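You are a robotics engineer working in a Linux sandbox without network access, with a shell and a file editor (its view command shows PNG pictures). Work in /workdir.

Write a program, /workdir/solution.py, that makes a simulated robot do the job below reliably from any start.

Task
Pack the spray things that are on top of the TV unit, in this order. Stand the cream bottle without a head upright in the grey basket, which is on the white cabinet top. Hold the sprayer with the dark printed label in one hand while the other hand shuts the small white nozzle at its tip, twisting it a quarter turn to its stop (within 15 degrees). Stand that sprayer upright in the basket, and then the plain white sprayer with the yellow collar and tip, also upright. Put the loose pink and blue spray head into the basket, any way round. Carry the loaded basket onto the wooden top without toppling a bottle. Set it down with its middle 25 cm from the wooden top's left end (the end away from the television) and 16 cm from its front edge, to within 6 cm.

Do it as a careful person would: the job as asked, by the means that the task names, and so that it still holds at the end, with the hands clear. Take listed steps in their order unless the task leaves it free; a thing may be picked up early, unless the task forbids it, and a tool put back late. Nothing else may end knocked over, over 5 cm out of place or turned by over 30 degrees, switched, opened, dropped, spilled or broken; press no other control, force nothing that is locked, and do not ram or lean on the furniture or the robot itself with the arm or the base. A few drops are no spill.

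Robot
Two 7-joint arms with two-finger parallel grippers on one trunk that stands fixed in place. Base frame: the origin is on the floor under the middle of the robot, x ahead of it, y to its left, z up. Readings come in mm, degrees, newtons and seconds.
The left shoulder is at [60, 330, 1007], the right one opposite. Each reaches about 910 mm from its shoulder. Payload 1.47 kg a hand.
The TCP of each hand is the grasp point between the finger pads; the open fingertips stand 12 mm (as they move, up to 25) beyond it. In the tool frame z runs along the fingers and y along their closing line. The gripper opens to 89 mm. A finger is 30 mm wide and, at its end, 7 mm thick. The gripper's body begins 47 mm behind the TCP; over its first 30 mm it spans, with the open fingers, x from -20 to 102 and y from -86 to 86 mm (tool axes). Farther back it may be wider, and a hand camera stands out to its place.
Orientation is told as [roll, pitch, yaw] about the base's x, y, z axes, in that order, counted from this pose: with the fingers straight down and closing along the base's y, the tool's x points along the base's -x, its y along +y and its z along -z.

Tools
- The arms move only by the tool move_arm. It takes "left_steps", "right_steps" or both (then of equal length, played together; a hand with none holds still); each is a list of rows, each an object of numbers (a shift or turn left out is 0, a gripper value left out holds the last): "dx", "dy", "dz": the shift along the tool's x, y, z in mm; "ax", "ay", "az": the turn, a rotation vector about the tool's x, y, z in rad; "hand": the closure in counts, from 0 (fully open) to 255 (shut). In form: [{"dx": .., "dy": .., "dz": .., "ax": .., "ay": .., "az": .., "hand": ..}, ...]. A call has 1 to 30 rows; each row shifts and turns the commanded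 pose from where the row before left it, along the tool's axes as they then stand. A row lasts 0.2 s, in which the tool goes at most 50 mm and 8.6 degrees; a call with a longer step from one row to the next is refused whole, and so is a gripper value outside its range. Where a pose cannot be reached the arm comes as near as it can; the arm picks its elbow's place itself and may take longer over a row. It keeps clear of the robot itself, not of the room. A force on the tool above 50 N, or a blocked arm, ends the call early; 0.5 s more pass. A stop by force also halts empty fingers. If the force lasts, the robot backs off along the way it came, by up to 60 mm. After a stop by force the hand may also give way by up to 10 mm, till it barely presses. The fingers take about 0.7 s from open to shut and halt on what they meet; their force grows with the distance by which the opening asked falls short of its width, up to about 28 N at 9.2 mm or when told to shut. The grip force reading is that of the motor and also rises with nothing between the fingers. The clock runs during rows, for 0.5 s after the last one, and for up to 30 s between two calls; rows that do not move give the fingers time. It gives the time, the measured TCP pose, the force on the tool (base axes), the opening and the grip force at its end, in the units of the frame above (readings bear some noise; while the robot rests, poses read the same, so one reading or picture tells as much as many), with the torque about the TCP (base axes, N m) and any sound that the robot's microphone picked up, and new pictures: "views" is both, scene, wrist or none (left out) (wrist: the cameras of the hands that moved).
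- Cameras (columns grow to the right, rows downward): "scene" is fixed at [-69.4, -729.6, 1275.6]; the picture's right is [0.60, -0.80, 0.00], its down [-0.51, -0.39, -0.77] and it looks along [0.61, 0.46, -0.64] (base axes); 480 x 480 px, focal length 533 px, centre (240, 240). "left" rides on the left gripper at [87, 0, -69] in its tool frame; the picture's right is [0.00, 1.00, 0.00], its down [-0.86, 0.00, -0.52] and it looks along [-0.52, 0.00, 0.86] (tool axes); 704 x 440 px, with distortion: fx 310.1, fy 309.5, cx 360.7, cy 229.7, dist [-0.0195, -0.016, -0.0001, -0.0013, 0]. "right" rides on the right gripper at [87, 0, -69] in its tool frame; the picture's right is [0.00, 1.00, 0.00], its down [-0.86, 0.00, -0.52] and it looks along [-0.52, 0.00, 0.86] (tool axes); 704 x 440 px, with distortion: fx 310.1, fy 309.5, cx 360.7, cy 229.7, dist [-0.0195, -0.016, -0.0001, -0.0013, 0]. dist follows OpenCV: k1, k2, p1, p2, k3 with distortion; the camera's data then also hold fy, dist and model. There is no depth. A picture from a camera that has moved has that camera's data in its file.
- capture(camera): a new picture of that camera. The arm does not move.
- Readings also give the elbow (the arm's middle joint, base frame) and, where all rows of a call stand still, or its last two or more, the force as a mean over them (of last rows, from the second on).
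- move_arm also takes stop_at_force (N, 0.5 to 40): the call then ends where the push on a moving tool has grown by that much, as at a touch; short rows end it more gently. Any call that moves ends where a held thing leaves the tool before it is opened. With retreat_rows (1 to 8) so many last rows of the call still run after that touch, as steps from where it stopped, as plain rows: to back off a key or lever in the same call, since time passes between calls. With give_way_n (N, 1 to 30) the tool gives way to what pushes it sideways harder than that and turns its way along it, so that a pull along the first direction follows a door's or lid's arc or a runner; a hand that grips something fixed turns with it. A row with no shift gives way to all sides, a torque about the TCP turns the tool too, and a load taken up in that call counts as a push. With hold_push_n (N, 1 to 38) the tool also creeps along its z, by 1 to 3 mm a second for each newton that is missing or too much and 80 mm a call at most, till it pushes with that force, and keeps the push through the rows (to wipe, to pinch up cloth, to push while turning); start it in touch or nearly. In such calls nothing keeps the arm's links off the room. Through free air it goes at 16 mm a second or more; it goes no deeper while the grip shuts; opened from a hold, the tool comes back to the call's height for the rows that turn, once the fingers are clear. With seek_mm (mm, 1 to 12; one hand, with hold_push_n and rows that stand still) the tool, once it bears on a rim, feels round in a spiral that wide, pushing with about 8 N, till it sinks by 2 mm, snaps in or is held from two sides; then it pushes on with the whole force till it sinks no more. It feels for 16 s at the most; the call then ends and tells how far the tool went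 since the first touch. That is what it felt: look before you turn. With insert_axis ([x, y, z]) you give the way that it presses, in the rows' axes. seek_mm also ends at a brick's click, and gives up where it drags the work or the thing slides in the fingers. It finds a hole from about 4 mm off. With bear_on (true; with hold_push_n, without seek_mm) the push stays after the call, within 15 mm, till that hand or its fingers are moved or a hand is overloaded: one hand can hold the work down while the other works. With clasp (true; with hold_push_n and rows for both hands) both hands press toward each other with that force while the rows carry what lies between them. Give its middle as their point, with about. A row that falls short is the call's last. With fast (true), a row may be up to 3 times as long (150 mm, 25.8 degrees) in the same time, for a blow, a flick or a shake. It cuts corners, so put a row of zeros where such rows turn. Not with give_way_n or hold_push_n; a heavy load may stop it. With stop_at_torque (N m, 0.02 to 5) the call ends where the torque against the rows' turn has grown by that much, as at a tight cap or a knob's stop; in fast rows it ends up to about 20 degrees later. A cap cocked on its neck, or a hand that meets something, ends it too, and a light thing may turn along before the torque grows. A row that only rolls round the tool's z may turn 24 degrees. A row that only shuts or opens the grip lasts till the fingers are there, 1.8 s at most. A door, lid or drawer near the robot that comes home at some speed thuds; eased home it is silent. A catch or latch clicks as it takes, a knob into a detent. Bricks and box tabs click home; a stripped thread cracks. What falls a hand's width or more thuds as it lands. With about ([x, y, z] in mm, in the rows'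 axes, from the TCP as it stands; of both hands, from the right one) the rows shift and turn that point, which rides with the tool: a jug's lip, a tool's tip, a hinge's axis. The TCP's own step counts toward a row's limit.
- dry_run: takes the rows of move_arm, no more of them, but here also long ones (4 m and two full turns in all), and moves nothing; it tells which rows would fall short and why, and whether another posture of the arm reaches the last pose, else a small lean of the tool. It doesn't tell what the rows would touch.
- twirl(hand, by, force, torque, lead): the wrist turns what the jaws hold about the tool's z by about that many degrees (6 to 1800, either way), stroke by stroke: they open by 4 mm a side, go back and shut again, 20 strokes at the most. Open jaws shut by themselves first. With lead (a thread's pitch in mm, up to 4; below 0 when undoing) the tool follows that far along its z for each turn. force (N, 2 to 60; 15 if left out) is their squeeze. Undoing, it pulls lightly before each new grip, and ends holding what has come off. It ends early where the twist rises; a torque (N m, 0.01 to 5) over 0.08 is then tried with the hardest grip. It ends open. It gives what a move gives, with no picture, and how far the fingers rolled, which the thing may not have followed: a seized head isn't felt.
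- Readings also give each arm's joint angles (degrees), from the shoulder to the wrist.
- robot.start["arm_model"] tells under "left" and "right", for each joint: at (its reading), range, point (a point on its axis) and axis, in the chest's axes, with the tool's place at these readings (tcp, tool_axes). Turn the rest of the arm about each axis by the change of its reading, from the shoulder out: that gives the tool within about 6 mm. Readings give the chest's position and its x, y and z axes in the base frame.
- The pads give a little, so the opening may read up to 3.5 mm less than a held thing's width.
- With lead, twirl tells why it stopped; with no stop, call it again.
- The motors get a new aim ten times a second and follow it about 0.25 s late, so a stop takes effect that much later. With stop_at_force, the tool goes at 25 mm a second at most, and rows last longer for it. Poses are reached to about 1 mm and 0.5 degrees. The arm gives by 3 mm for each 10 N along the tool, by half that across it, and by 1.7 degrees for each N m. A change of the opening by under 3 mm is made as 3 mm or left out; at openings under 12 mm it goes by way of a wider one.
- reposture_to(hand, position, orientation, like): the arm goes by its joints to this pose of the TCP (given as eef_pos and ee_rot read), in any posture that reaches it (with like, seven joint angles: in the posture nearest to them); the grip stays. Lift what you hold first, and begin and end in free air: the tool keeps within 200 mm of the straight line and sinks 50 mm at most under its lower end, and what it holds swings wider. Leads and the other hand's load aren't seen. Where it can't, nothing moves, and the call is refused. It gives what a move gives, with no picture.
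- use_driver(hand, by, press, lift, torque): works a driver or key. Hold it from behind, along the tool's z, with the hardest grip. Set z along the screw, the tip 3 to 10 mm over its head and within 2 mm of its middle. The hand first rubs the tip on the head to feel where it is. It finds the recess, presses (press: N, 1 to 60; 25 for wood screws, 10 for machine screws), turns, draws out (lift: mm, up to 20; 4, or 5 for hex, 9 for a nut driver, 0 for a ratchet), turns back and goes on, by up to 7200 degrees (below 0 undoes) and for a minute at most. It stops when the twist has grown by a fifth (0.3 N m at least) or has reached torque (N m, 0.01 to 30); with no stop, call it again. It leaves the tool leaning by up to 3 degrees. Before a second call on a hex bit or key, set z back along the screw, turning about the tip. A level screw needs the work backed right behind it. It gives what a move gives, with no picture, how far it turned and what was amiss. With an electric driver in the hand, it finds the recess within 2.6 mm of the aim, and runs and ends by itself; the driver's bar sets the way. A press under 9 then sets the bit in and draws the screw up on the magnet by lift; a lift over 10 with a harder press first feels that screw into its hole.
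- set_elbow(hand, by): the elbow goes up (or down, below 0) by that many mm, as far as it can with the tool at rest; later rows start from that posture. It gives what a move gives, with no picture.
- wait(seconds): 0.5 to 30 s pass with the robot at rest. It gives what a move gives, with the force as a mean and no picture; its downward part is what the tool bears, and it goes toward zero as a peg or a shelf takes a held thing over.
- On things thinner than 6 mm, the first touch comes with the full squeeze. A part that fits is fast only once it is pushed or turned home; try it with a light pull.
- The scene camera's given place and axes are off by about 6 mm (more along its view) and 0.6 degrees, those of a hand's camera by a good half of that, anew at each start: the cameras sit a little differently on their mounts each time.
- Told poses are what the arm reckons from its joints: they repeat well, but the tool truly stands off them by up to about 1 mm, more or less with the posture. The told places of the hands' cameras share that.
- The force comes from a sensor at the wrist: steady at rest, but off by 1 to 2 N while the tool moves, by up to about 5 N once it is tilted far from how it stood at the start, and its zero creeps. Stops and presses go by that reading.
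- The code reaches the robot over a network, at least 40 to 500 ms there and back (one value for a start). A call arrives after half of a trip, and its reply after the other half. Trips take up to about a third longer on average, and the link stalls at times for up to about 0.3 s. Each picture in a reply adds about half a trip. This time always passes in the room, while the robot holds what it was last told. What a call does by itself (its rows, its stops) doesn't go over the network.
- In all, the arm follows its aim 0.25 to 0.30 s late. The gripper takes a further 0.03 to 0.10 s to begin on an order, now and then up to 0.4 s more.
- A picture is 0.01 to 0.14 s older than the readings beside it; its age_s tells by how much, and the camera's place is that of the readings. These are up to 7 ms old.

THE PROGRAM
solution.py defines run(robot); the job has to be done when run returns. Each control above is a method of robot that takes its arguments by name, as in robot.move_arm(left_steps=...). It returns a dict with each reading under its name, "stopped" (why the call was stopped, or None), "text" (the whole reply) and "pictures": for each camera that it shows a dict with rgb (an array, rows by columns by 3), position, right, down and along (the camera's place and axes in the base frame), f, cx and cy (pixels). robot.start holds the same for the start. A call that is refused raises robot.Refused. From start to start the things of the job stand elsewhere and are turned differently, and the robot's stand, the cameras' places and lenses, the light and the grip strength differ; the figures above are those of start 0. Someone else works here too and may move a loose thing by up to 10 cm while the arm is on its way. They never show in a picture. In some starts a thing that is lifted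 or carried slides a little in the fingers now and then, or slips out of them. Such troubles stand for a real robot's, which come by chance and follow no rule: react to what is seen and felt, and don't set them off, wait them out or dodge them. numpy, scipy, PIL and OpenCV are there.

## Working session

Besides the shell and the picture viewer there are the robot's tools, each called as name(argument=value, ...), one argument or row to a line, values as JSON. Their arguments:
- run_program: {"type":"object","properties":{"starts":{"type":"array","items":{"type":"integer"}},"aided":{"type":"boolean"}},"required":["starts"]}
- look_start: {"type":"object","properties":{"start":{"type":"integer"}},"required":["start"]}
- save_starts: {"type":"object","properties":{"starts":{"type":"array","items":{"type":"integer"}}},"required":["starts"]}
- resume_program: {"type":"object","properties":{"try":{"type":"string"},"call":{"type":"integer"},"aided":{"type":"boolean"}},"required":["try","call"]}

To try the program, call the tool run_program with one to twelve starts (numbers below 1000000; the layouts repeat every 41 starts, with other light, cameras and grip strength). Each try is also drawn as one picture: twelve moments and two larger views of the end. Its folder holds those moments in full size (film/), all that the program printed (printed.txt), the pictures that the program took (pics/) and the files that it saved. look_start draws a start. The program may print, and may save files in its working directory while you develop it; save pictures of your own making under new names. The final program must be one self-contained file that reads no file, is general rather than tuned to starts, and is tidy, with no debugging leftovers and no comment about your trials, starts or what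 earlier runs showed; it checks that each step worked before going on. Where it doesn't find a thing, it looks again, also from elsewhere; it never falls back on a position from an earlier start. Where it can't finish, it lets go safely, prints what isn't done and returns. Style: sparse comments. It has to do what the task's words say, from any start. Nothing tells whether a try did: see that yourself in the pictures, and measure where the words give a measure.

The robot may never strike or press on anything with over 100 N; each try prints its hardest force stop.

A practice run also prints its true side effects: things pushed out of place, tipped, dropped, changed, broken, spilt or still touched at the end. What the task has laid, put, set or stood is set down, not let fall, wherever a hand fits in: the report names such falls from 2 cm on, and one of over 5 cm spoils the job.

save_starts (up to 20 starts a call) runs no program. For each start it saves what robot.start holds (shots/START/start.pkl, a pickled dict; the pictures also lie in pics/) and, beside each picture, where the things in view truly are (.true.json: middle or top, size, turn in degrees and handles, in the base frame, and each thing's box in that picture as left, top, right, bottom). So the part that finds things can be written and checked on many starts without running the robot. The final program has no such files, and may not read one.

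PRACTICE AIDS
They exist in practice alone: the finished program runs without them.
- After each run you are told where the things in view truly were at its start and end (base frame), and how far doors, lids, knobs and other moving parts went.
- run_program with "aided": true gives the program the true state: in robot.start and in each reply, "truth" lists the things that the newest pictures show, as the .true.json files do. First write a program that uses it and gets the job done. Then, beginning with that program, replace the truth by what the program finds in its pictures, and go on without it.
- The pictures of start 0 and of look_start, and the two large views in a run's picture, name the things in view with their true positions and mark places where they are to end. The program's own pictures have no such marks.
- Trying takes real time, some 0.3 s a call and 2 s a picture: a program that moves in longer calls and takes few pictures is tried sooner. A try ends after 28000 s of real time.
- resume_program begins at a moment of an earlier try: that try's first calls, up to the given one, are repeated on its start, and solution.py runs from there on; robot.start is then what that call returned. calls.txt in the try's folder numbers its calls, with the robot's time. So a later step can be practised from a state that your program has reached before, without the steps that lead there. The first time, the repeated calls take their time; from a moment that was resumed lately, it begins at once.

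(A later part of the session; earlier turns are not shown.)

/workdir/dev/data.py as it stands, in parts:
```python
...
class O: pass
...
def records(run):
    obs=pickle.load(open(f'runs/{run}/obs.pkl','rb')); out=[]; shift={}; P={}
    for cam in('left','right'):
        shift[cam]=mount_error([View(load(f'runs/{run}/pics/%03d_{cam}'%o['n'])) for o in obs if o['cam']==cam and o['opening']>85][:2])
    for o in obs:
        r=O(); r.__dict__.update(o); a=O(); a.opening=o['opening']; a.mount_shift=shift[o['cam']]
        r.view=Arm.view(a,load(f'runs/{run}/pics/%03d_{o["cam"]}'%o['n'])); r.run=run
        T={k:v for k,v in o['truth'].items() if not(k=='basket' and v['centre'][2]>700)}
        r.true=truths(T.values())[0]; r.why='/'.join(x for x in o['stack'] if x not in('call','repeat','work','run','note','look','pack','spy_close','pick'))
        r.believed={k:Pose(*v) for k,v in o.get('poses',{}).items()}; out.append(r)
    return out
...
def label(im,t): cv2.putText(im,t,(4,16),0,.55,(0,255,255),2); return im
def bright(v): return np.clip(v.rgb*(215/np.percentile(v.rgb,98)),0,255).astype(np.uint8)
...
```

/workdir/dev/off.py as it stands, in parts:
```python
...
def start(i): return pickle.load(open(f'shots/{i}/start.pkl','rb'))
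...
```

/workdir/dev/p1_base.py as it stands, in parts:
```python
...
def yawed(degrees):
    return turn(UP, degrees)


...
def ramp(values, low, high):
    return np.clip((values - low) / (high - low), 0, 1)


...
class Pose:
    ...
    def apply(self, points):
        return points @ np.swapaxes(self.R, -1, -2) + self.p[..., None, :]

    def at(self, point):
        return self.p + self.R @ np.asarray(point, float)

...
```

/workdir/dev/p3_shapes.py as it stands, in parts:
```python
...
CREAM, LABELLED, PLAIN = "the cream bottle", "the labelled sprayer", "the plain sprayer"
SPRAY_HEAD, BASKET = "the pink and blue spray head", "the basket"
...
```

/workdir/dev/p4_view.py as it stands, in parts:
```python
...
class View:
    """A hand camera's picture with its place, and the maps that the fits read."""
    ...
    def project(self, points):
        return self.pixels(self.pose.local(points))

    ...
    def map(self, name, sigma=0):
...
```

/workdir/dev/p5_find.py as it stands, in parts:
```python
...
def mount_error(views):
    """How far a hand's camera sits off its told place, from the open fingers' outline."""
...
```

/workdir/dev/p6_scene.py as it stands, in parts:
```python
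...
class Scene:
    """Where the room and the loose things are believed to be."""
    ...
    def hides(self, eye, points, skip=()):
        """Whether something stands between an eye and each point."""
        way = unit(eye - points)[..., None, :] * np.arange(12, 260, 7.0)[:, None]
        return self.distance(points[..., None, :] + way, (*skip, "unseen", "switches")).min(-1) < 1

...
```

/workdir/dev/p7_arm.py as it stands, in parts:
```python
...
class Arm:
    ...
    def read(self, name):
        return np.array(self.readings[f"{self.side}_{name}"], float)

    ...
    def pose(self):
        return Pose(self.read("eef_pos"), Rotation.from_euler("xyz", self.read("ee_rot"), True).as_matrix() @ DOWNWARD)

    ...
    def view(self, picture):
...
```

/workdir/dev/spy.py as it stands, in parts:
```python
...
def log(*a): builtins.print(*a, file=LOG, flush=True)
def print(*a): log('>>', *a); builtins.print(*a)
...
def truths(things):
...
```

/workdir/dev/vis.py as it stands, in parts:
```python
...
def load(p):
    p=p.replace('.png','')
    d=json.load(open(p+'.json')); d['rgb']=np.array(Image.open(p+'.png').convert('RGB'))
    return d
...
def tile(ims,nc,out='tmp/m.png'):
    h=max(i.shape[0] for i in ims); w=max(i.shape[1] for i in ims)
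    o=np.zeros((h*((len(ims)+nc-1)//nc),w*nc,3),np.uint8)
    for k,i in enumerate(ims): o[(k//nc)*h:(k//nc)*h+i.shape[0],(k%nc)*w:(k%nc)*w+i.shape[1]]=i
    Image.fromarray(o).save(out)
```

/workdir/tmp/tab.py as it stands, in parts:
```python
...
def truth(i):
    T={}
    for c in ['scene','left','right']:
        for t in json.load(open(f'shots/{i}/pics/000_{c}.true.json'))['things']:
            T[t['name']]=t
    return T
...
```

```bash
cd /workdir && cat dev/p8_plan.py
```

```text
# ---------------------------------------------------------------- planning

STANDOFF = 75
SLOTS = np.array([[-85, 42, 0], [0, -42, 0], [85, 42, 0]])
TWIST_STROKE = 115


class Grips:
    """Tool poses on a shape that close to one width, each with the way in that leaves the shape untouched."""

    def __init__(self, shape, tools, costs, width, opening, ways=None):
        ways = tools.R[..., 2] if ways is None else ways
        self.width, self.opening, self.spheres = width, opening, hand_spheres(opening, width)
        gap = np.min([(shape.distance(tools.shifted(-back * ways).apply(self.spheres[:, :3])) - self.spheres[:, 3]).min(1)
                      for back in range(0, STANDOFF, 12)], 0)
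        shut = placed(tools, hand_spheres(width + 4))
        costs = costs + crowding(gap, 1.5, 8)
        free = np.isfinite(costs) & ((shape.distance(shut[..., :3]) - shut[..., 3]).min(1) > -2.5)
        self.tools, self.ways, self.costs = tools[free], ways[free], costs[free]

    def as_held(self, load):
        """The one grip that a hand has on its load."""
        grip = copy.copy(self)
        grip.tools, grip.ways = stack([load.hold.inverse]), load.way[None]
        return grip

    def stops(self, scene, name, things, index=0, sway=0):
        """From hovering to the grip on a thing and up to carrying height with it; reversed, they set it down."""
        tools = things @ self.tools[index]
        way = (things.R @ self.ways[index][..., None])[..., 0]
        near = tools.shifted(-STANDOFF * way)
        hover = near.shifted(np.maximum(ABOVE_THINGS - near.backed(-25).p[..., 2:], 0) * UP)
        lift = carrying_height(scene, name, things.p) - things.apply(SHAPES[name].corners[::3])[..., 2].min(-1)
        rising = [tools.shifted(sway + np.multiply.outer(40 + share * (lift - 40), UP)) for share in (0, 0.5, 1)]
        return [hover, near, tools.shifted(-STANDOFF / 2 * way), tools, *rising]


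def carrying_height(scene, name, places):
    """Just above the basket's handles, or above all things where a taller one stands near."""
    low = CABINET_TOP + HANDLE_HEIGHT + 38
    points = np.concatenate([pose.apply(SHAPES[each].skin) for each, pose in scene.poses.items() if each != name])
    tall = points[points[:, 2] > low - 15, :2]
    crowded = norm(places[..., None, :2] - tall).min(-1, initial=FAR) < 70
    return np.where(crowded | (name == SPRAY_HEAD), ABOVE_THINGS - 15, low)


def neck_grips(shape):
    heading, tilt = grid(np.arange(0, 360, 15), [25, 35, 45, 55, 70, 85]).T
    tools = Pose(130 * UP, aim(heading, tilt, 180)).backed(4)
    if shape is BOTTLE:
        return Grips(shape, tools, ((tilt - 38) / 25) ** 2, 37, 66)
    # A sprayer's head would hook the fingers on a slanting way out.
    return Grips(shape, tools, 2 + ((tilt - 42) / 25) ** 2, 37, 66, unit(tools.R[..., 2] * [1, 1, 0]))


def barrel_grips():
    """Grips on the flat sides of a sprayer's head, from behind, with the fingertips clear of its round stem."""
    tilt = np.arange(12.0, 45, 6)
    axes = aim(0, tilt, 180)
    tools = Pose([11, 0, 169] + axes @ [15, 0, -fingertip(17)], axes)
    return Grips(SPRAYER, tools, ((tilt - 28) / 20) ** 2, 17, 52)


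def head_grips():
    """Random grips on the loose head: on its tube, collar, flanks and nose, and from its top to under its collar."""
    rng = np.random.default_rng(0)

    def pinches(centres, closings, depths, width, opening, costs):
        depth, aside = rng.uniform([depths[0], -7], [depths[1], 7], (len(centres), 2)).T
        closings = closings * rng.choice([-1, 1], (len(centres), 1))
        across = unit(np.cross(closings, rng.normal(size=centres.shape)))
        axes = np.stack([across, closings, np.cross(across, closings)], -1)
        tools = Pose(centres + aside[:, None] * across, axes).backed(fingertip(width) - depth)
        return Grips(HEAD, tools, costs + ((depths[1] - depth) / 12) ** 2 + (aside / 9) ** 2, width, opening)

    heights, spokes = rng.uniform(-82, 20, 20000), yawed(rng.uniform(0, 360, 20000))[..., 0]
    tube = np.c_[np.interp(heights, TUBE[::-1, 2], TUBE[::-1, 0]), 0 * heights, heights]
    return [pinches(tube, spokes, (8, 20), 4.4, 38, ramp(-heights, 65, 85)),
            pinches(tube, spokes, (6, 16), 4.4, 22, ramp(-heights, 65, 85) + 2),
            pinches(np.tile([-10, 0, 47], (3000, 1)), spokes[:3000], (7, 20), 33, 56, 0.5),
            pinches(rng.uniform([-15, 0, 80], [30, 0, 84], (2000, 3)), [0, 1, 0], (4, 14), 21.5, 48, 0),
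            pinches(np.tile([41, 0, 82], (2000, 1)), UP, (4, 12), 16, 36, 1),
            pinches(rng.uniform([-20, -10, 66], [0, 10, 66], (3000, 3)), UP, (4, 12), 55, 78, 1.5)]


def rim_grips():
    straight = (np.abs(Basket.outward).max(1) > 0.999) & (Basket.rim[:, 2] < RIM_HEIGHT + 1) | \
        (np.abs(Basket.rim[:, 1]) < 10)
    index, flip, lean, depth = grid(np.flatnonzero(straight), [-1, 1], [-30, -15, 0, 15, 30], [38, 50]).T
    rim, outward = Basket.rim[index.astype(int)], Basket.outward[index.astype(int)]
    down = unit(-UP - FLARE * outward)
    across = unit(outward - FLARE * UP) * flip[:, None]
    axes = np.stack([np.cross(across, down), across, down], -1) @ turn([0, 1, 0], lean)
    tools = Pose(rim - 4 * outward, axes).backed(fingertip(3) - depth)
    return Grips(Basket, tools, (norm(rim[:, :2]) - RIM[1]) / 15 + (lean / 30) ** 2 + (50 - depth) / 15, 3.2, 30)


def all_grips():
    sprayer = [barrel_grips(), neck_grips(SPRAYER)]
    return {CREAM: [neck_grips(BOTTLE)], LABELLED: sprayer, PLAIN: sprayer, SPRAY_HEAD: head_grips(),
            BASKET: [rim_grips()]}


def settled(scene, name, poses):
    """The poses raised or lowered till the thing touches the ground, and the cost of lowering it there."""
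    shape = SHAPES[name]
    lowest = poses.apply(shape.corners)[..., 2].min(-1)
    poses = poses.shifted((scene.ground(poses.p) - lowest)[:, None] * UP)
    gap = np.min([scene.gap(placed(poses.shifted(rise * UP), padded(shape.skin, 0)), (name, "wood", "cabinet"))
                  for rise in (0, 45, 90, 135)], 0)
    return poses, crowding(gap, 2, 10)


def bottle_places(scene, name, shoulder):
    """Upright poses in the basket. Three bottles stand in a zigzag that leaves the middle of the near side free."""
    basket = scene.poses[BASKET]
    inside = basket.local(np.array([scene.poses[each].p for each in scene.contents() if each in BOTTLES and each != name]
                                   ).reshape(-1, 3)) * [1, 1, 0]
    spots = grid(np.linspace(-85, 85, 13), np.linspace(-42, 42, 7), [0])
    costs = np.full(len(spots), np.inf)
    for slots in (SLOTS, -SLOTS):
        free = slots[cdist(slots, inside).min(1, initial=FAR) > 100]
        pattern = 6 * abs(3 - len(inside) - len(free)) + 3 * (basket.R @ slots.sum(0) @ [1, 0.6, 0] > 0)
        for slot in free:
            nearness = (norm(basket.apply(free) - shoulder).max() - norm(basket.at(slot) - shoulder)) / 50
            costs = np.minimum(costs, pattern + nearness + norm(spots - slot) / 10)
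    costs = np.where(cdist(spots, inside).min(1, initial=FAR) > 97, np.minimum(costs, 20), np.inf)
    index, yaw = grid(cheapest(costs, 8), np.arange(0, 360, 15)).T
    poses, extra = settled(scene, name, Pose(basket.apply(spots[index.astype(int)]), yawed(yaw)))
    return poses, costs[index.astype(int)] + extra


def head_attitudes():
    """Turns of the loose head with its tube up, slanting or level, and what each costs."""
    rows = np.r_[grid([0], [0], np.arange(0, 360, 30)), grid(np.arange(0, 360, 45), [25, 50], np.arange(0, 360, 45)),
                 grid(np.arange(0, 360, 20), [88], [0, 90, 180, 270])]
    return aim(rows[:, 0], rows[:, 1], rows[:, 2]), np.minimum(rows[:, 1], 50) / 40


def head_places(scene):
    """Poses of the loose head in the roomiest corners of the basket."""
    floor = scene.poses[BASKET].apply(grid(np.arange(-110, 111, 10), np.arange(-70, 71, 10), [30]))
    spots = peaks(floor, scene.distance(floor, (SPRAY_HEAD, "wood", "cabinet")), [35, 35, 1], 4)
    axes, costs = head_attitudes()
    spot, turned = grid(range(len(spots)), range(len(axes))).astype(int).T
    poses = Pose(spots[spot] - axes[turned] @ [5, 0, 60], axes[turned])
    inside = scene.over_basket(poses.p, 30)
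    poses, extra = settled(scene, SPRAY_HEAD, poses[inside])
    return poses, costs[turned[inside]] + extra


def free_places(scene, name):
    """Poses on the wooden top where a thing can rest to be gripped anew, best where both hands get at it."""
    spots = scene.room.apply(grid([70, 110, 150, 190], np.arange(-70, -500, -40), [WOOD_TOP + 60]))
    room = scene.distance(spots, (name, "wood", "cabinet"))
    costs = 4 * (1 - ramp(room, 50, 120)) + norm(np.abs(spots[:, :2]) + [0, 330]) / 100
    chosen = peaks(np.c_[spots, costs - costs.min()], -costs, [50, 50, 1, FAR], 3)
    axes = yawed(np.arange(0, 360, 15))
    costs = angle_between(axes[..., 0], [0, 1, 0]) / 60 * (name != CREAM)
    if name == SPRAY_HEAD:
        axes, costs = head_attitudes()
    spot, turned = grid(range(len(chosen)), range(len(axes))).astype(int).T
    poses, extra = settled(scene, name, Pose(chosen[spot, :3], axes[turned]))
    return poses, chosen[spot, 3] + costs[turned] + extra


@dataclass
class Plan:
    cost: float = np.inf
    arm: Arm = None
    grips: Grips = None
    index: int = 0
    goal: Pose = None
    posture: np.ndarray = None
    sway: np.ndarray = 0


def best_plan(plans):
    return min(plans, key=lambda plan: plan.cost, default=Plan())


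def way_up(scene, name, sway):
    """Spheres on a thing's skin at several stages of being lifted."""
    stages = [scene.poses[name].shifted(min(rise / 40, 1) * sway + rise * UP) for rise in (20, 40, 70, 100, 140, 180)]
    return placed(stack(stages), padded(SHAPES[name].skin, 0)).reshape(-1, 4)


def ways_to_take(arms, name, families, skip=()):
    """For each arm and kind of grip, a plan that holds the costs and postures of all its grips."""
    scene, skip = arms[0].scene, (name, *skip)
    sways = np.r_[[np.zeros(3)], *(size * yawed(np.arange(0, 360, 45))[..., 0] for size in (12, 25, 50))]
    gaps = [scene.gap(way_up(scene, name, sway), (*skip, "wood", "cabinet")) for sway in sways]
    k = np.argmax(np.minimum(gaps, 35) - norm(sways) / 20)
    plans = []
    for arm, grips in itertools.product(arms, families):
        index = np.arange(len(grips.tools))
        stops = grips.stops(scene, name, scene.poses[name], index, sways[k])
        costs, postures = arm.assess(stops, grips.spheres, grips.costs + 8 * (1 - ramp(gaps[k], -4, 4)), skip)
        plans.append(Plan(costs + arm.effort(postures) / 2, arm, grips, index, None, postures, sways[k]))
    return sorted(plans, key=lambda plan: plan.cost.min())


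def plan_transfer(ways, name, goals, goal_costs):
    """The best way to take a thing that also serves to set it down at one of the goals."""
    best = Plan()
    for way in ways:
        index, goal = grid(cheapest(way.cost, 40), cheapest(goal_costs, 300)).astype(int).T
        if len(index) and way.cost.min() + goal_costs.min() < best.cost:
            stops = way.grips.stops(way.arm.scene, name, goals[goal], index)[::-1]
            total, _ = way.arm.assess(stops, way.grips.spheres, way.cost[index] + goal_costs[goal], (name,))
            k = np.argmin(total)
            if total[k] < best.cost:
                best = Plan(total[k], way.arm, way.grips, index[k], goals[goal[k]], way.posture[index[k]], way.sway)
    return best


def plan_placing(arm, grips, goals, goal_costs):
    usable = cheapest(goal_costs, 300)
    if not len(usable):
        return Plan()
    grips = grips.as_held(arm.load)
    stops = grips.stops(arm.scene, arm.load.name, goals[usable])[::-1]
    costs, postures = arm.assess(stops, grips.spheres, goal_costs[usable])
    k = np.argmin(costs + arm.effort(postures) / 2)
    return Plan(costs[k], arm, grips, 0, goals[usable[k]], postures[k])


def nozzle_tool(roll, back=0.0):
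    """The pose on a sprayer of the tool whose fingertips pinch the nozzle."""
    axes = aim(180, angle_between(NOZZLE_AXIS, UP), 180) @ yawed(roll)
    return Pose(NOZZLE, axes).backed(fingertip(14.5) - 5 + back)


def plan_twist(holder):
    """Where one hand holds the sprayer, and how the other is rolled when it begins to twist."""
    scene, helper, hold = holder.scene, holder.other, holder.load.hold
    side = np.sign(helper.kinematics.shoulder[1])
    stations = scene.room @ level(grid([30, 80, 130], [-60, -140, -220], side * np.array([50, 70, 90, 110])), WOOD_TOP + 45)
    costs = crowding(scene.gap(placed(stations, holder.load.spheres)), 15, 35)
    costs, postures = holder.assess([stations @ hold.inverse], hand_spheres(holder.opening), costs)
    rolls, hand = np.arange(-180, 180, 15), hand_spheres(32, 14.5)
    own, turning = placed(hold.inverse, hand_spheres(holder.opening)), []
    for roll in rolls:
        swept = placed(nozzle_tool(roll + np.linspace(0, TWIST_STROKE, 9)), hand).reshape(-1, 4)
        turning.append((cdist(swept[:, :3], own[:, :3]) - swept[:, 3:] - own[:, 3]).min())
    station, roll = grid(range(len(stations)), range(len(rolls))).astype(int).T
    stops = [stations[station] @ nozzle_tool(rolls[roll] + by, back)
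             for by, back in ((0, 60), (0, 0), (TWIST_STROKE / 2, 0), (TWIST_STROKE, 0), (TWIST_STROKE, 60))]
    total, second = helper.assess(stops, hand, costs[station] + crowding(np.array(turning), 1, 15)[roll], limit=250)
    k = np.argmin(total)
    if not np.isfinite(total[k]):
        raise Mishap("the hands cannot meet at the nozzle")
    return stations[station[k]], postures[station[k]], rolls[roll[k]], second[k]


def basket_path(scene, start, goal):
    """Level poses of the basket from where it stands to a goal, just above the tops and clear of the wall."""
    first, last = scene.room.inverse @ start, scene.room.inverse @ goal
    share = np.linspace(0, 1, 13)
    yaws = bearing(first.R[:, 0]) + wrap(bearing(last.R[:, 0]) - bearing(first.R[:, 0])) * ramp(share, 0.2, 0.9)
    places = first.p + ramp(share, 0.1, 1)[:, None] * (last.p - first.p)
    places[:, 2] = max(first.p[2], last.p[2]) + 24
    deepest = WALL - 35 - (Basket.rim @ yawed(yaws)[:, 0].T).max(0)
    places[1:-1, 0] = np.minimum(places[1:-1, 0], deepest[1:-1])
    return scene.room @ Pose(places, yawed(yaws))


def roomier_places(arms, name, families):
    """Poses of the basket on the cabinet that leave a hand room to take a thing, and what taking it then costs."""
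    scene = arms[0].scene
    basket, riders = scene.poses[BASKET], (BASKET, *scene.contents())
    yaw = bearing((scene.room.inverse @ basket).R[:, 0])
    rows = grid([30, 60, 95], np.arange(140, 400, 25), yaw + np.arange(-90, 91, 15))
    goals = scene.room @ level(rows, CABINET_TOP)
    free = scene.gap(placed(goals, padded(Basket.skin, 0)), (*riders, "cabinet")) > 12
    goals, rows = goals[free], rows[free]
    others = [each for each in (*scene.poses, *scene.furniture) if each not in riders]
    ways, costs = ways_to_take(arms, name, families, riders), np.full(len(goals), np.inf)
    for way in ways[:3]:
        for k in cheapest(way.cost, 24)[::3]:
            stops = stack(way.grips.stops(scene, name, scene.poses[name], k, way.sway))
            swept = np.r_[placed(stops, way.grips.spheres).reshape(-1, 4), way_up(scene, name, way.sway)[::3]]
            costs = np.minimum(costs, way.cost[k] + crowding(scene.gap(placed(basket @ goals.inverse, swept), others), 8, 30))
    distance, angle = basket.gap(goals)
    order = cheapest(costs + distance / 150 + angle / 60 + np.maximum(60 - rows[:, 0], 0) / 40, 3)
    return goals[order], costs[order].max(initial=0) if len(order) else np.inf


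def plan_carry(arms, grips, goals):
    """The best grip on the rim with which one arm can carry the basket to one of the goals."""
    scene, plans = arms[0].scene, []
    start, riders = scene.poses[BASKET], (BASKET, *scene.contents())
    index = np.arange(len(grips.tools))
    hover, near, _, tools = grips.stops(scene, BASKET, start, index)[:4]
    costs = grips.costs + crowding(np.min([scene.gap(placed(stop, grips.spheres), (BASKET,)) for stop in (
        hover, near, tools.backed(50), tools.backed(25), tools)], 0))
    for arm, goal in itertools.product(arms, goals):
        path = basket_path(scene, start, goal)
        passing = scene.gap(placed(path[2:], padded(Basket.skin, 0)), (*riders, SPRAY_HEAD, "wood", "cabinet")).min()
        extra = abs(wrap(bearing(goal.R[:, 0]) - bearing(start.R[:, 0]))) / 90 + crowding(passing, 3, 15)
        stops = [hover, tools, *(pose @ grips.tools for pose in path[::2]), *grips.stops(scene, BASKET, goal, index)[3::-3]]
        total, postures = arm.assess(stops, grips.spheres, costs + extra, riders, limit=60)
        k = np.argmin(total)
        plans.append(Plan(total[k], arm, grips, k, goal, postures[k]))
    return best_plan(plans)
```

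```bash
cd /workdir && python3 - <<'E'
import re
s=open('dev/data.py').read()
s=s.replace("""    for cam in('left','right'):
        shift[cam]=mount_error([View(load(f'runs/{run}/pics/%03d_{cam}'%o['n'])) for o in obs if o['cam']==cam and o['opening']>85][:2])
""","""    for cam in('left','right'):
        files=sorted(glob.glob(f'runs/{run}/pics/*_{cam}.png'),key=lambda f:int(os.path.basename(f).split('_')[0])); mine=[o for o in obs if o['cam']==cam]
        assert len(files)>=len(mine),(len(files),len(mine))
        for o,f in zip(mine,files): o['file']=f[:-4]
        shift[cam]=mount_error([View(load(o['file'])) for o in mine if o['opening']>85][:2])
""").replace("""load(f'runs/{run}/pics/%03d_{o["cam"]}'%o['n'])""","load(o['file'])")
open('dev/data.py','w').write(s)
E
python3 dev/data.py 010_start18 0 20 && echo ok; cat dev/vis.py
```

```text
ok
import json,numpy as np,cv2
from PIL import Image
def load(p):
    p=p.replace('.png','')
    d=json.load(open(p+'.json')); d['rgb']=np.array(Image.open(p+'.png').convert('RGB'))
    return d
def proj(d,P):
    R=np.array([d['right'],d['down'],d['along']],float)
    c=(np.asarray(P,float)-np.array(d['position']))@R.T
    z=np.maximum(c[...,2],1e-3); x=c[...,0]/z; y=c[...,1]/z
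    k1,k2,p1,p2,k3=d.get('dist',[0]*5)
    r=np.minimum(x*x+y*y,2.6); s=1+k1*r+k2*r*r+k3*r**3
    return np.stack([d['f']*(x*s+2*p1*x*y+p2*(r+2*x*x))+d['cx'],d.get('fy',d['f'])*(y*s+p1*(r+2*y*y)+2*p2*x*y)+d['cy']],-1)
def ortho(d,o,u,v,ur,vr,s=3,grid=10,gain=1.0):
    U,V=np.meshgrid(np.arange(ur[0],ur[1],1/s),np.arange(vr[1],vr[0],-1/s))
    px=proj(d,np.array(o)+U[...,None]*np.array(u)+V[...,None]*np.array(v)).astype(np.float32)
    im=cv2.remap(d['rgb'],px[...,0],px[...,1],cv2.INTER_CUBIC)
    im=np.clip(im*float(gain),0,255).astype(np.uint8)
    if grid:
      for a in range(int(np.ceil(ur[0]/grid))*grid,ur[1],grid):
        for b in range(int(np.ceil(vr[0]/grid))*grid,vr[1],grid):
            cv2.circle(im,(int((a-ur[0])*s),int((vr[1]-b)*s)),1,(255,0,0) if a%(5*grid)==0 or b%(5*grid)==0 else (0,255,0),-1)
      for a in range(int(np.ceil(ur[0]/grid/5))*grid*5,ur[1],grid*5): cv2.putText(im,str(a),(int((a-ur[0])*s)-8,12),0,.4,(0,255,255))
      for b in range(int(np.ceil(vr[0]/grid/5))*grid*5,vr[1],grid*5): cv2.putText(im,str(b),(0,int((vr[1]-b)*s)+4),0,.4,(0,255,255))
    return im
def tile(ims,nc,out='tmp/m.png'):
    h=max(i.shape[0] for i in ims); w=max(i.shape[1] for i in ims)
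    o=np.zeros((h*((len(ims)+nc-1)//nc),w*nc,3),np.uint8)
    for k,i in enumerate(ims): o[(k//nc)*h:(k//nc)*h+i.shape[0],(k%nc)*w:(k%nc)*w+i.shape[1]]=i
    Image.fromarray(o).save(out)
```

View /workdir/tmp/m.png

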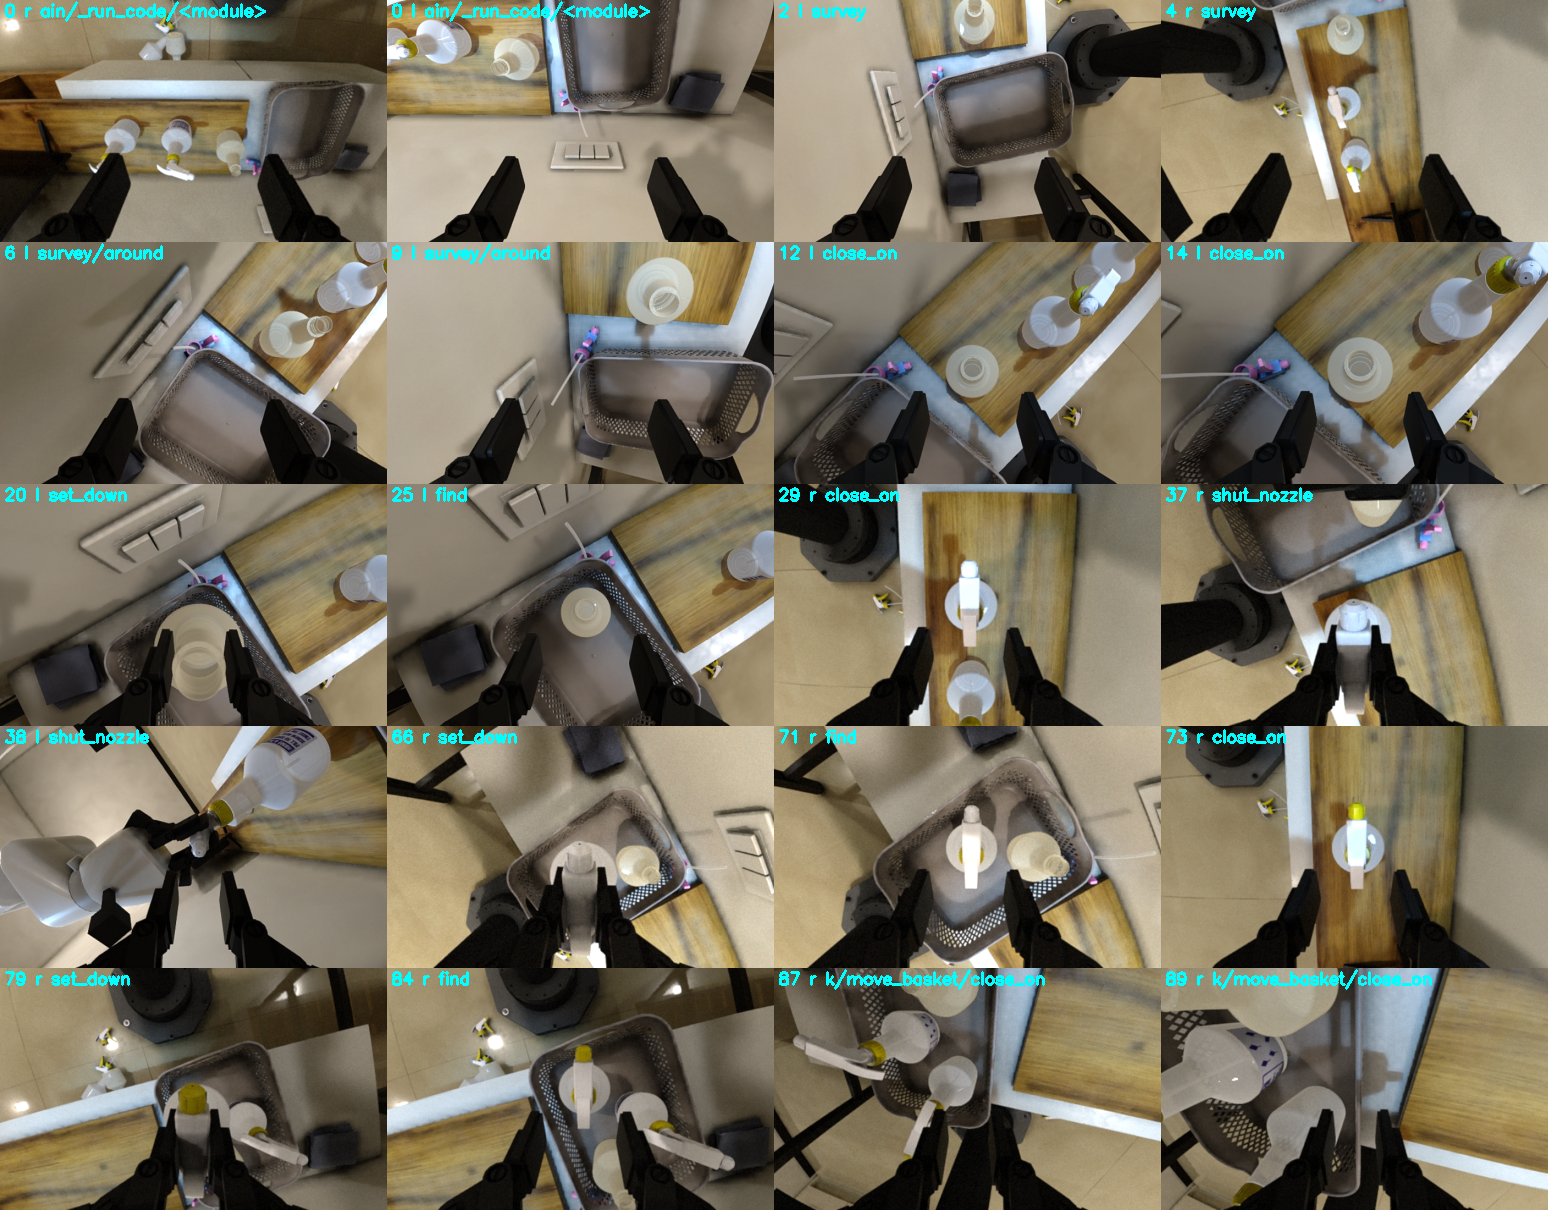

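```bash
cd /workdir && python3 dev/data.py 010_start18 20 36 && cp tmp/m.png tmp/m1.png && python3 dev/data.py 011_start51 2 22 && echo ok
```

```text
ok
```

View /workdir/tmp/m1.png

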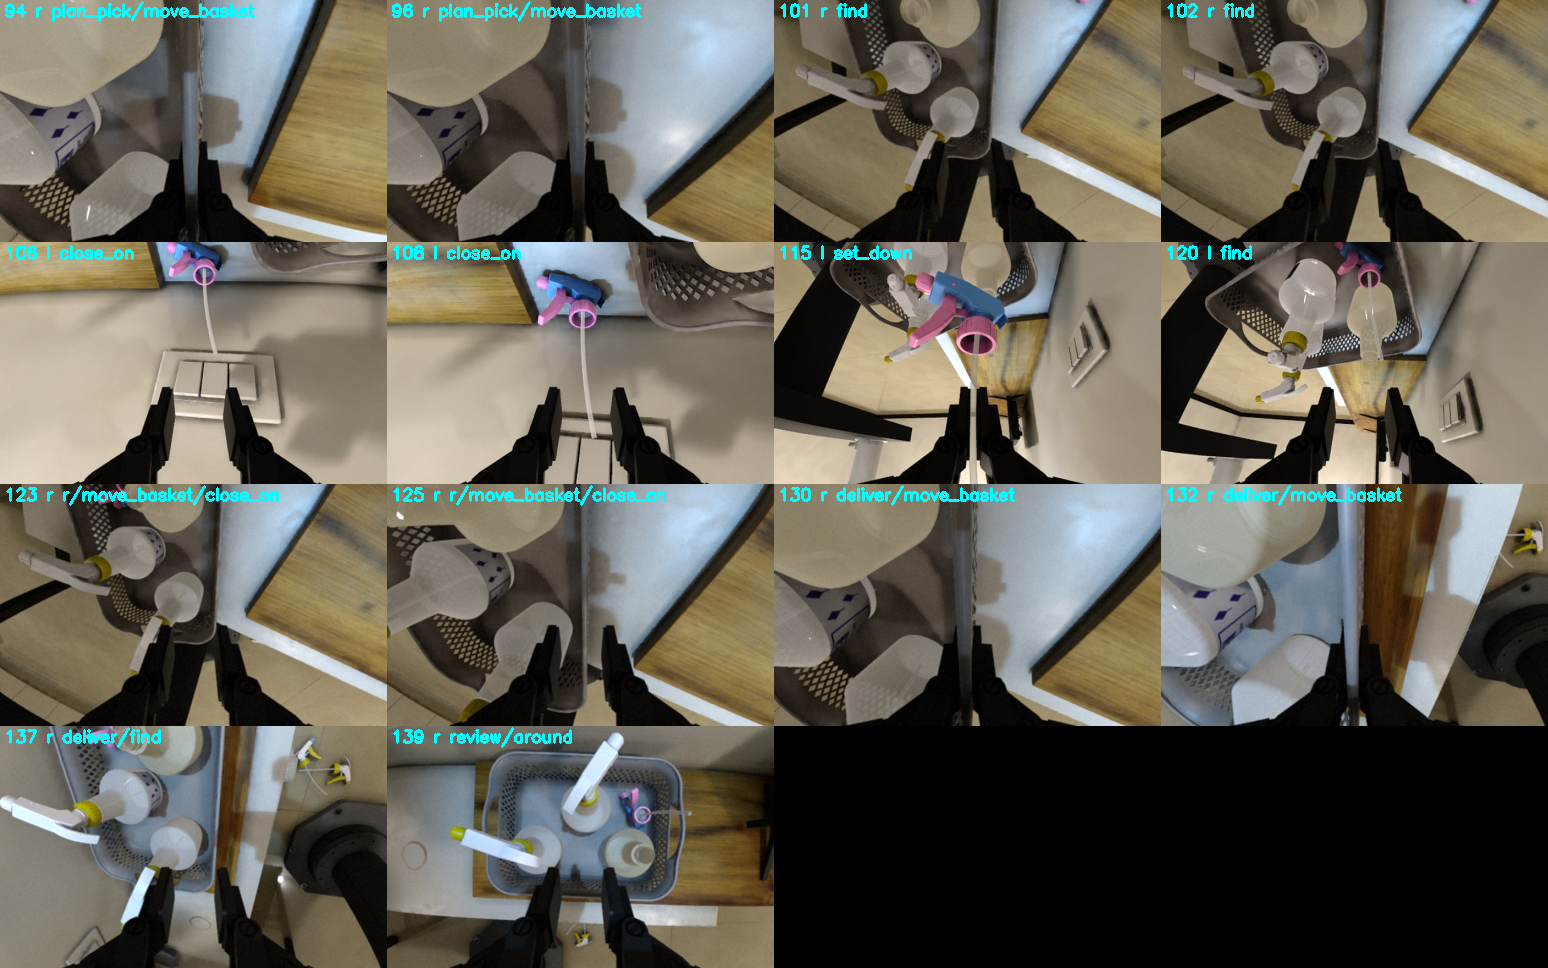

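View /workdir/tmp/m.png

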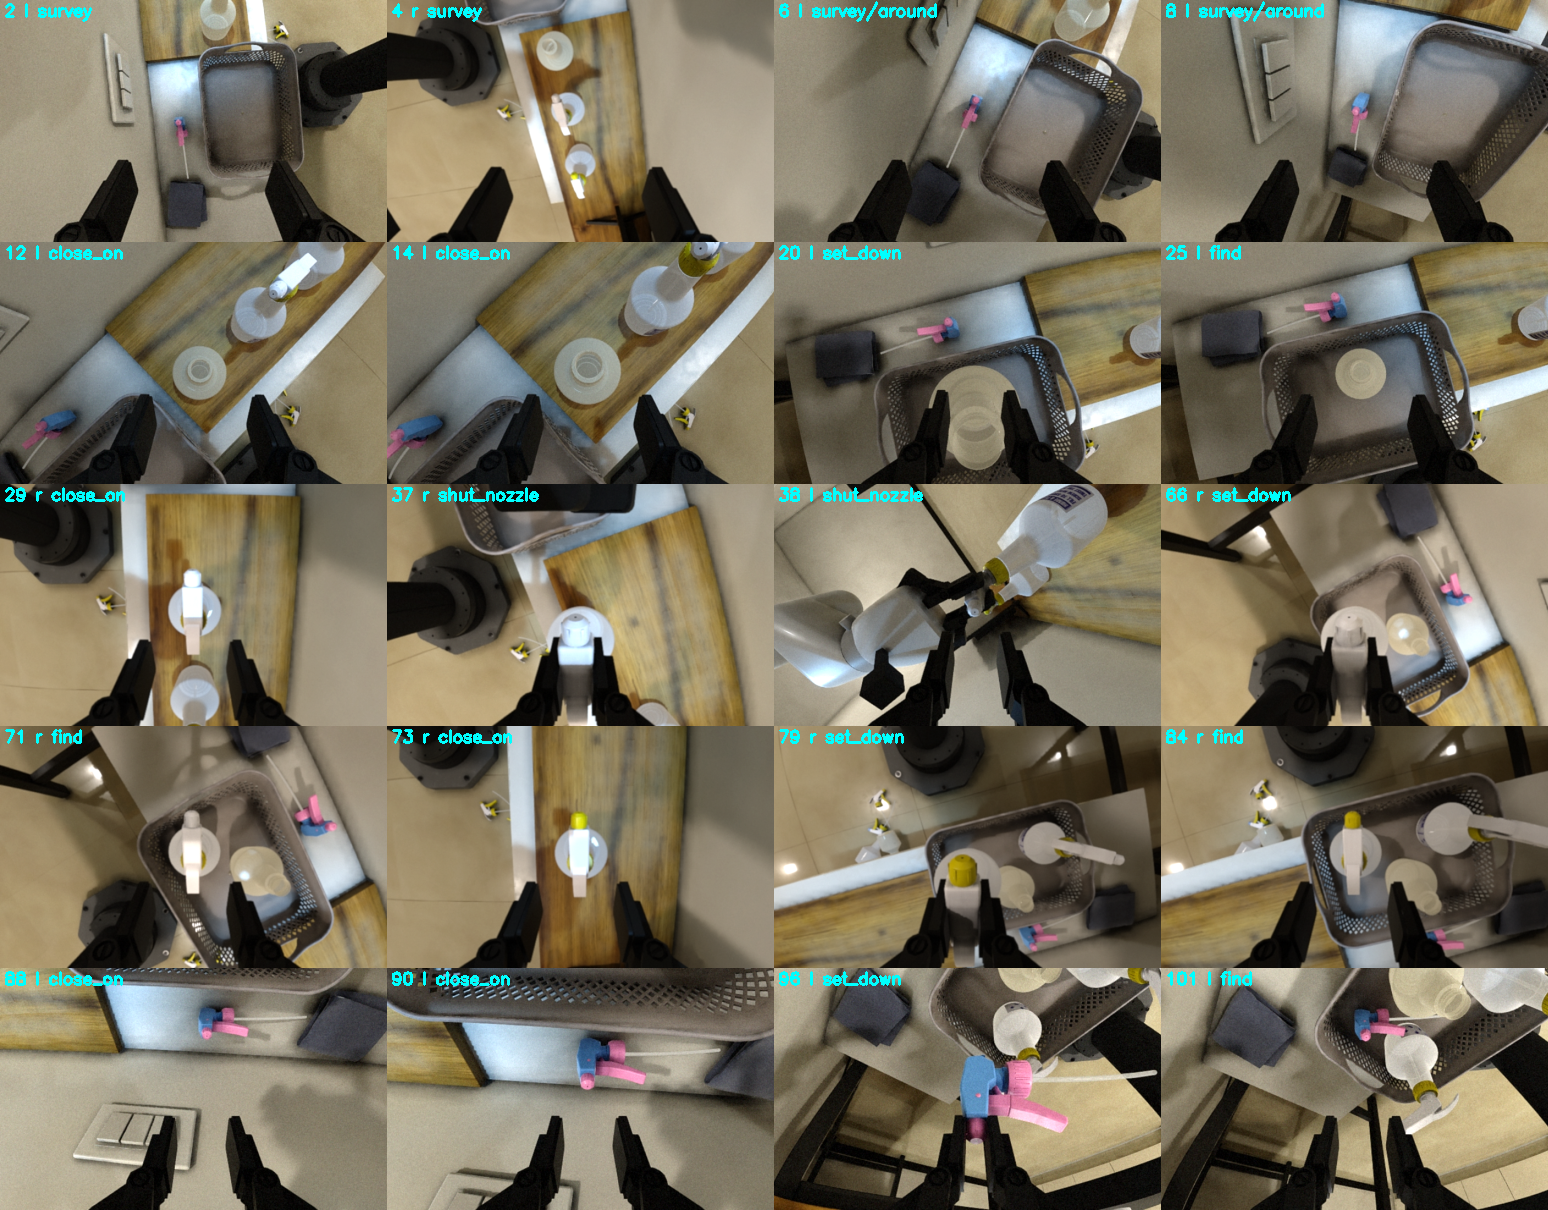

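```bash
cd /workdir && cat tmp/tab.py | head -30; python3 - <<'E'
import pickle,json
h=pickle.load(open('/workdir/tmp/heads.pkl','rb')); print(type(h), list(h.items())[:1] if isinstance(h,dict) else h[:1])
import glob
print(glob.glob('/workdir/shots/3/*'),glob.glob('/workdir/shots/3/pics/*'))
t=json.load(open(glob.glob('/workdir/shots/3/pics/*left.true.json')[0]))
for x in (t if isinstance(t,list) else t['things']):
    if 'pink' in x['name'] or 'spray' in x['name']: print(x)
E
```

```text
import json,pickle,glob,sys
import numpy as np
def truth(i):
    T={}
    for c in ['scene','left','right']:
        for t in json.load(open(f'shots/{i}/pics/000_{c}.true.json'))['things']:
            T[t['name']]=t
    return T
if __name__=='__main__':
  names=set()
  for i in range(40):
    T=truth(i); names|=set(T)
    d=pickle.load(open(f'shots/{i}/start.pkl','rb'))
    def f(n,k='centre'):
        t=T.get(n)
        if not t: return '   --   '
        return '(%d,%d,%d)y%d'%(*t[k],t.get('yaw',0))
    h=T.get('pink and blue spray head',{})
    print(i,'W',f('wooden tv unit top','top'),'B',f('basket'),'cr',f('spray bottle'),'G',f('garden sprayer'),'T',f('triggerless sprayer'),'H',f('pink and blue spray head'),'t',h.get('tilt'),h.get('foot_top_z'),'sw',T.get('wall lights switch',{}).get('centre'))
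  print(names)
<class 'dict'> [(0, (array([706.,  82., 442.]), array([[ 0.99661459,  0.0505663 ,  0.06482598],
       [ 0.06969008, -0.10124777, -0.99241734],
       [-0.04361939,  0.99357533, -0.10442898]])))]
['/workdir/shots/3/start.pkl', '/workdir/shots/3/pics'] ['/workdir/shots/3/pics/000_scene.png', '/workdir/shots/3/pics/000_left.json', '/workdir/shots/3/pics/000_left.png', '/workdir/shots/3/pics/000_scene.json', '/workdir/shots/3/pics/000_scene.true.json', '/workdir/shots/3/pics/000_right.true.json', '/workdir/shots/3/pics/000_right.png', '/workdir/shots/3/pics/000_left.true.json', '/workdir/shots/3/pics/000_right.json']
{'name': 'spray bottle', 'centre': [498.0, -185.0, 519.0], 'size': [91.0, 91.0, 155.0], 'yaw': 91.0, 'tilt': 0, 'foot_top_z': [442.0, 597.0], 'box': [207, 99, 275, 163]}
{'name': 'garden sprayer', 'centre': [452.0, -370.0, 519.0], 'size': [91.0, 91.0, 155.0], 'yaw': -90.0, 'tilt': 0, 'foot_top_z': [442.0, 597.0], 'box': [66, 68, 161, 136]}
{'name': 'triggerless white spray head nozzle', 'centre': [452.0, -321.0, 645.0], 'handles': [[452.0, -321.0, 645.0]], 'moves': 'turns', 'axis': [0.0, 0.93, 0.37], 'pivot': [452.0, -327.0, 643.0], 'now': 90.0, 'shut_open': [0.0, 90.0], 'box': [58, 118, 78, 134]}
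{'name': 'triggerless sprayer', 'centre': [452.0, -540.0, 519.0], 'size': [91.0, 91.0, 155.0], 'yaw': -90.0, 'tilt': 0, 'foot_top_z': [442.0, 597.0], 'box': [-35, 71, 66, 143]}
{'name': 'pink and blue spray head', 'centre': [665.0, -85.0, 513.0], 'size': [75.0, 33.0, 189.0], 'yaw': 4.0, 'tilt': 174, 'foot_top_z': [415.0, 611.0], 'box': [307, 189, 325, 276]}
{'name': 'triggerless white spray head', 'centre': [452.0, -366.0, 550.0], 'size': [82.0, 33.0, 199.0], 'yaw': -90.0, 'tilt': 0, 'foot_top_z': [450.0, 649.0], 'box': [22, 95, 134, 138]}
{'name': 'triggerless yellow-tipped spray head nozzle', 'centre': [452.0, -491.0, 645.0], 'handles': [[452.0, -491.0, 645.0]], 'moves': 'turns', 'axis': [0.0, 0.93, 0.37], 'pivot': [452.0, -497.0, 643.0], 'now': 90.0, 'shut_open': [0.0, 90.0], 'box': [-50, 128, -36, 143]}
{'name': 'triggerless yellow-tipped spray head', 'centre': [452.0, -536.0, 550.0], 'size': [82.0, 33.0, 199.0], 'yaw': -90.0, 'tilt': 0, 'foot_top_z': [450.0, 649.0], 'box': [-60, 100, 41, 149]}
```

```bash
cd /workdir && cat > dev/ds.py <<'E'
exec(open('/workdir/dev/data.py').read().split("if __name__")[0])
HEADS=pickle.load(open('tmp/heads.pkl','rb'))
_sh=pickle.load(open('tmp/shifts.pkl','rb')) if os.path.exists('tmp/shifts.pkl') else {}
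def layout(i):
    s=start(i); T=truth(i); V=[]
    for h in('left','right'):
        if (i,h) not in _sh: _sh[i,h]=mount_error([View(s['pictures'][h])]); pickle.dump(_sh,open('tmp/shifts.pkl','wb'))
        a=O(); a.opening=88.9; a.mount_shift=_sh[i,h]; V.append(Arm.view(a,s['pictures'][h]))
    P=truths([v for k,v in T.items()])[0]
    for n,k in((LABELLED,'garden sprayer'),(PLAIN,'triggerless sprayer')):
        if n not in P and k in T: P[n]=Pose(np.array(T[k]['centre'])-[0,0,77.5],yawed(T[k]['yaw']+180))
    if i in HEADS: P[SPRAY_HEAD]=Pose(*HEADS[i])
    sc=Scene(); del sc.furniture['unseen']; sc.room=Pose(np.array(T['wooden tv unit top']['top'])*[1,1,0]+[-160,281,0],np.eye(3)); sc.poses=dict(P)
    return V,P,sc
RUNS=['010_start18','011_start41','011_start48','011_start51','011_start73']
E
cat > tmp/c1.py <<'E'
exec(open('/workdir/dev/ds.py').read())
rows={k:[] for k in('blue','pink','collar','cream','white','wood','all')}
for i in range(40):
    V,P,sc=layout(i)
    for v in V:
        def put(k,pts,name):
            px=v.project(pts); ok=(v.read('visible',px)>.9)&~sc.hides(v.pose.p,pts,(name,))
            for p in px[ok]: rows[k].append(v.log[int(p[1]+.5),int(p[0]+.5)])
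        if SPRAY_HEAD in P:
            H=P[SPRAY_HEAD]
            if H.tilt<120:
                put('blue',H.apply(np.array([[0,0,82.],[20,0,83]])),SPRAY_HEAD); put('pink',H.apply(np.array([[-10,0,47.]])),SPRAY_HEAD)
        if CREAM in P: put('cream',P[CREAM].apply(np.array([[0,0,40.]])),CREAM)
        if PLAIN in P: put('white',P[PLAIN].apply(np.array([[0,0,40.]])),PLAIN); put('collar',P[PLAIN].apply(np.array([[0,0,146.]])),PLAIN)
        put('wood',sc.room.apply(np.array([[280,-100,442.],[280,-300,442],[20,-20,442]])),'wood')
        rows['all'].append(np.median(v.log.reshape(-1,3),0))
np.set_printoptions(precision=2)
for k,r in rows.items():
    r=np.array(r); print(k,len(r),'R-G',np.percentile(r[:,0]-r[:,1],[3,25,50,75,97]),'B-G',np.percentile(r[:,2]-r[:,1],[3,25,50,75,97]),'B',np.percentile(r[:,2],[3,50,97]))
ims=[]
for i in range(0,40,2):
    V,P,sc=layout(i)
    if SPRAY_HEAD not in P: continue
    v=V[0]; c=v.project(P[SPRAY_HEAD].at([0,0,55])).astype(int)
    if v.read('visible',c[None].astype(float))[0]<1: v=V[1]; c=v.project(P[SPRAY_HEAD].at([0,0,55])).astype(int)
    pink=np.minimum(v.log[...,0]-v.log[...,1],v.log[...,2]-v.log[...,1]+.12); blue=v.log[...,2]-v.log[...,0]
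    m=np.dstack([ramp(pink,.08,.25),0*pink,ramp(blue,.25,.5)])*255
    crop=lambda im:cv2.resize(cv2.getRectSubPix(np.ascontiguousarray(im).astype(np.uint8),(76,76),tuple(map(float,c))),None,fx=2,fy=2)
    ims.append(label(np.hstack([crop(bright(v)),crop(m)]),str(i)))
tile(ims,5)
E
python3 tmp/c1.py
```

```text
blue 27 R-G [-0.57 -0.49 -0.44 -0.31  0.09] B-G [-0.05  0.31  0.34  0.37  0.42] B [4.37 4.95 5.45]
pink 12 R-G [-0.11  0.07  0.29  0.36  0.51] B-G [-0.05  0.2   0.27  0.32  0.34] B [4.2  4.72 5.27]
collar 30 R-G [-0.02  0.04  0.06  0.07  0.11] B-G [-1.91 -1.23 -0.59 -0.13  0.  ] B [2.86 3.94 5.2 ]
cream 78 R-G [-0.07 -0.05 -0.04 -0.02  0.03] B-G [-0.12 -0.07 -0.06 -0.05 -0.02] B [4.64 4.92 5.18]
white 57 R-G [-0.1  -0.07 -0.06 -0.04  0.04] B-G [-0.04  0.03  0.04  0.06  0.08] B [4.75 5.05 5.32]
wood 224 R-G [0.04 0.09 0.11 0.15 0.24] B-G [-0.75 -0.46 -0.39 -0.36 -0.23] B [3.6  4.22 4.52]
all 80 R-G [0.03 0.05 0.08 0.1  0.18] B-G [-0.31 -0.24 -0.19 -0.17 -0.13] B [4.13 4.34 4.53]
```

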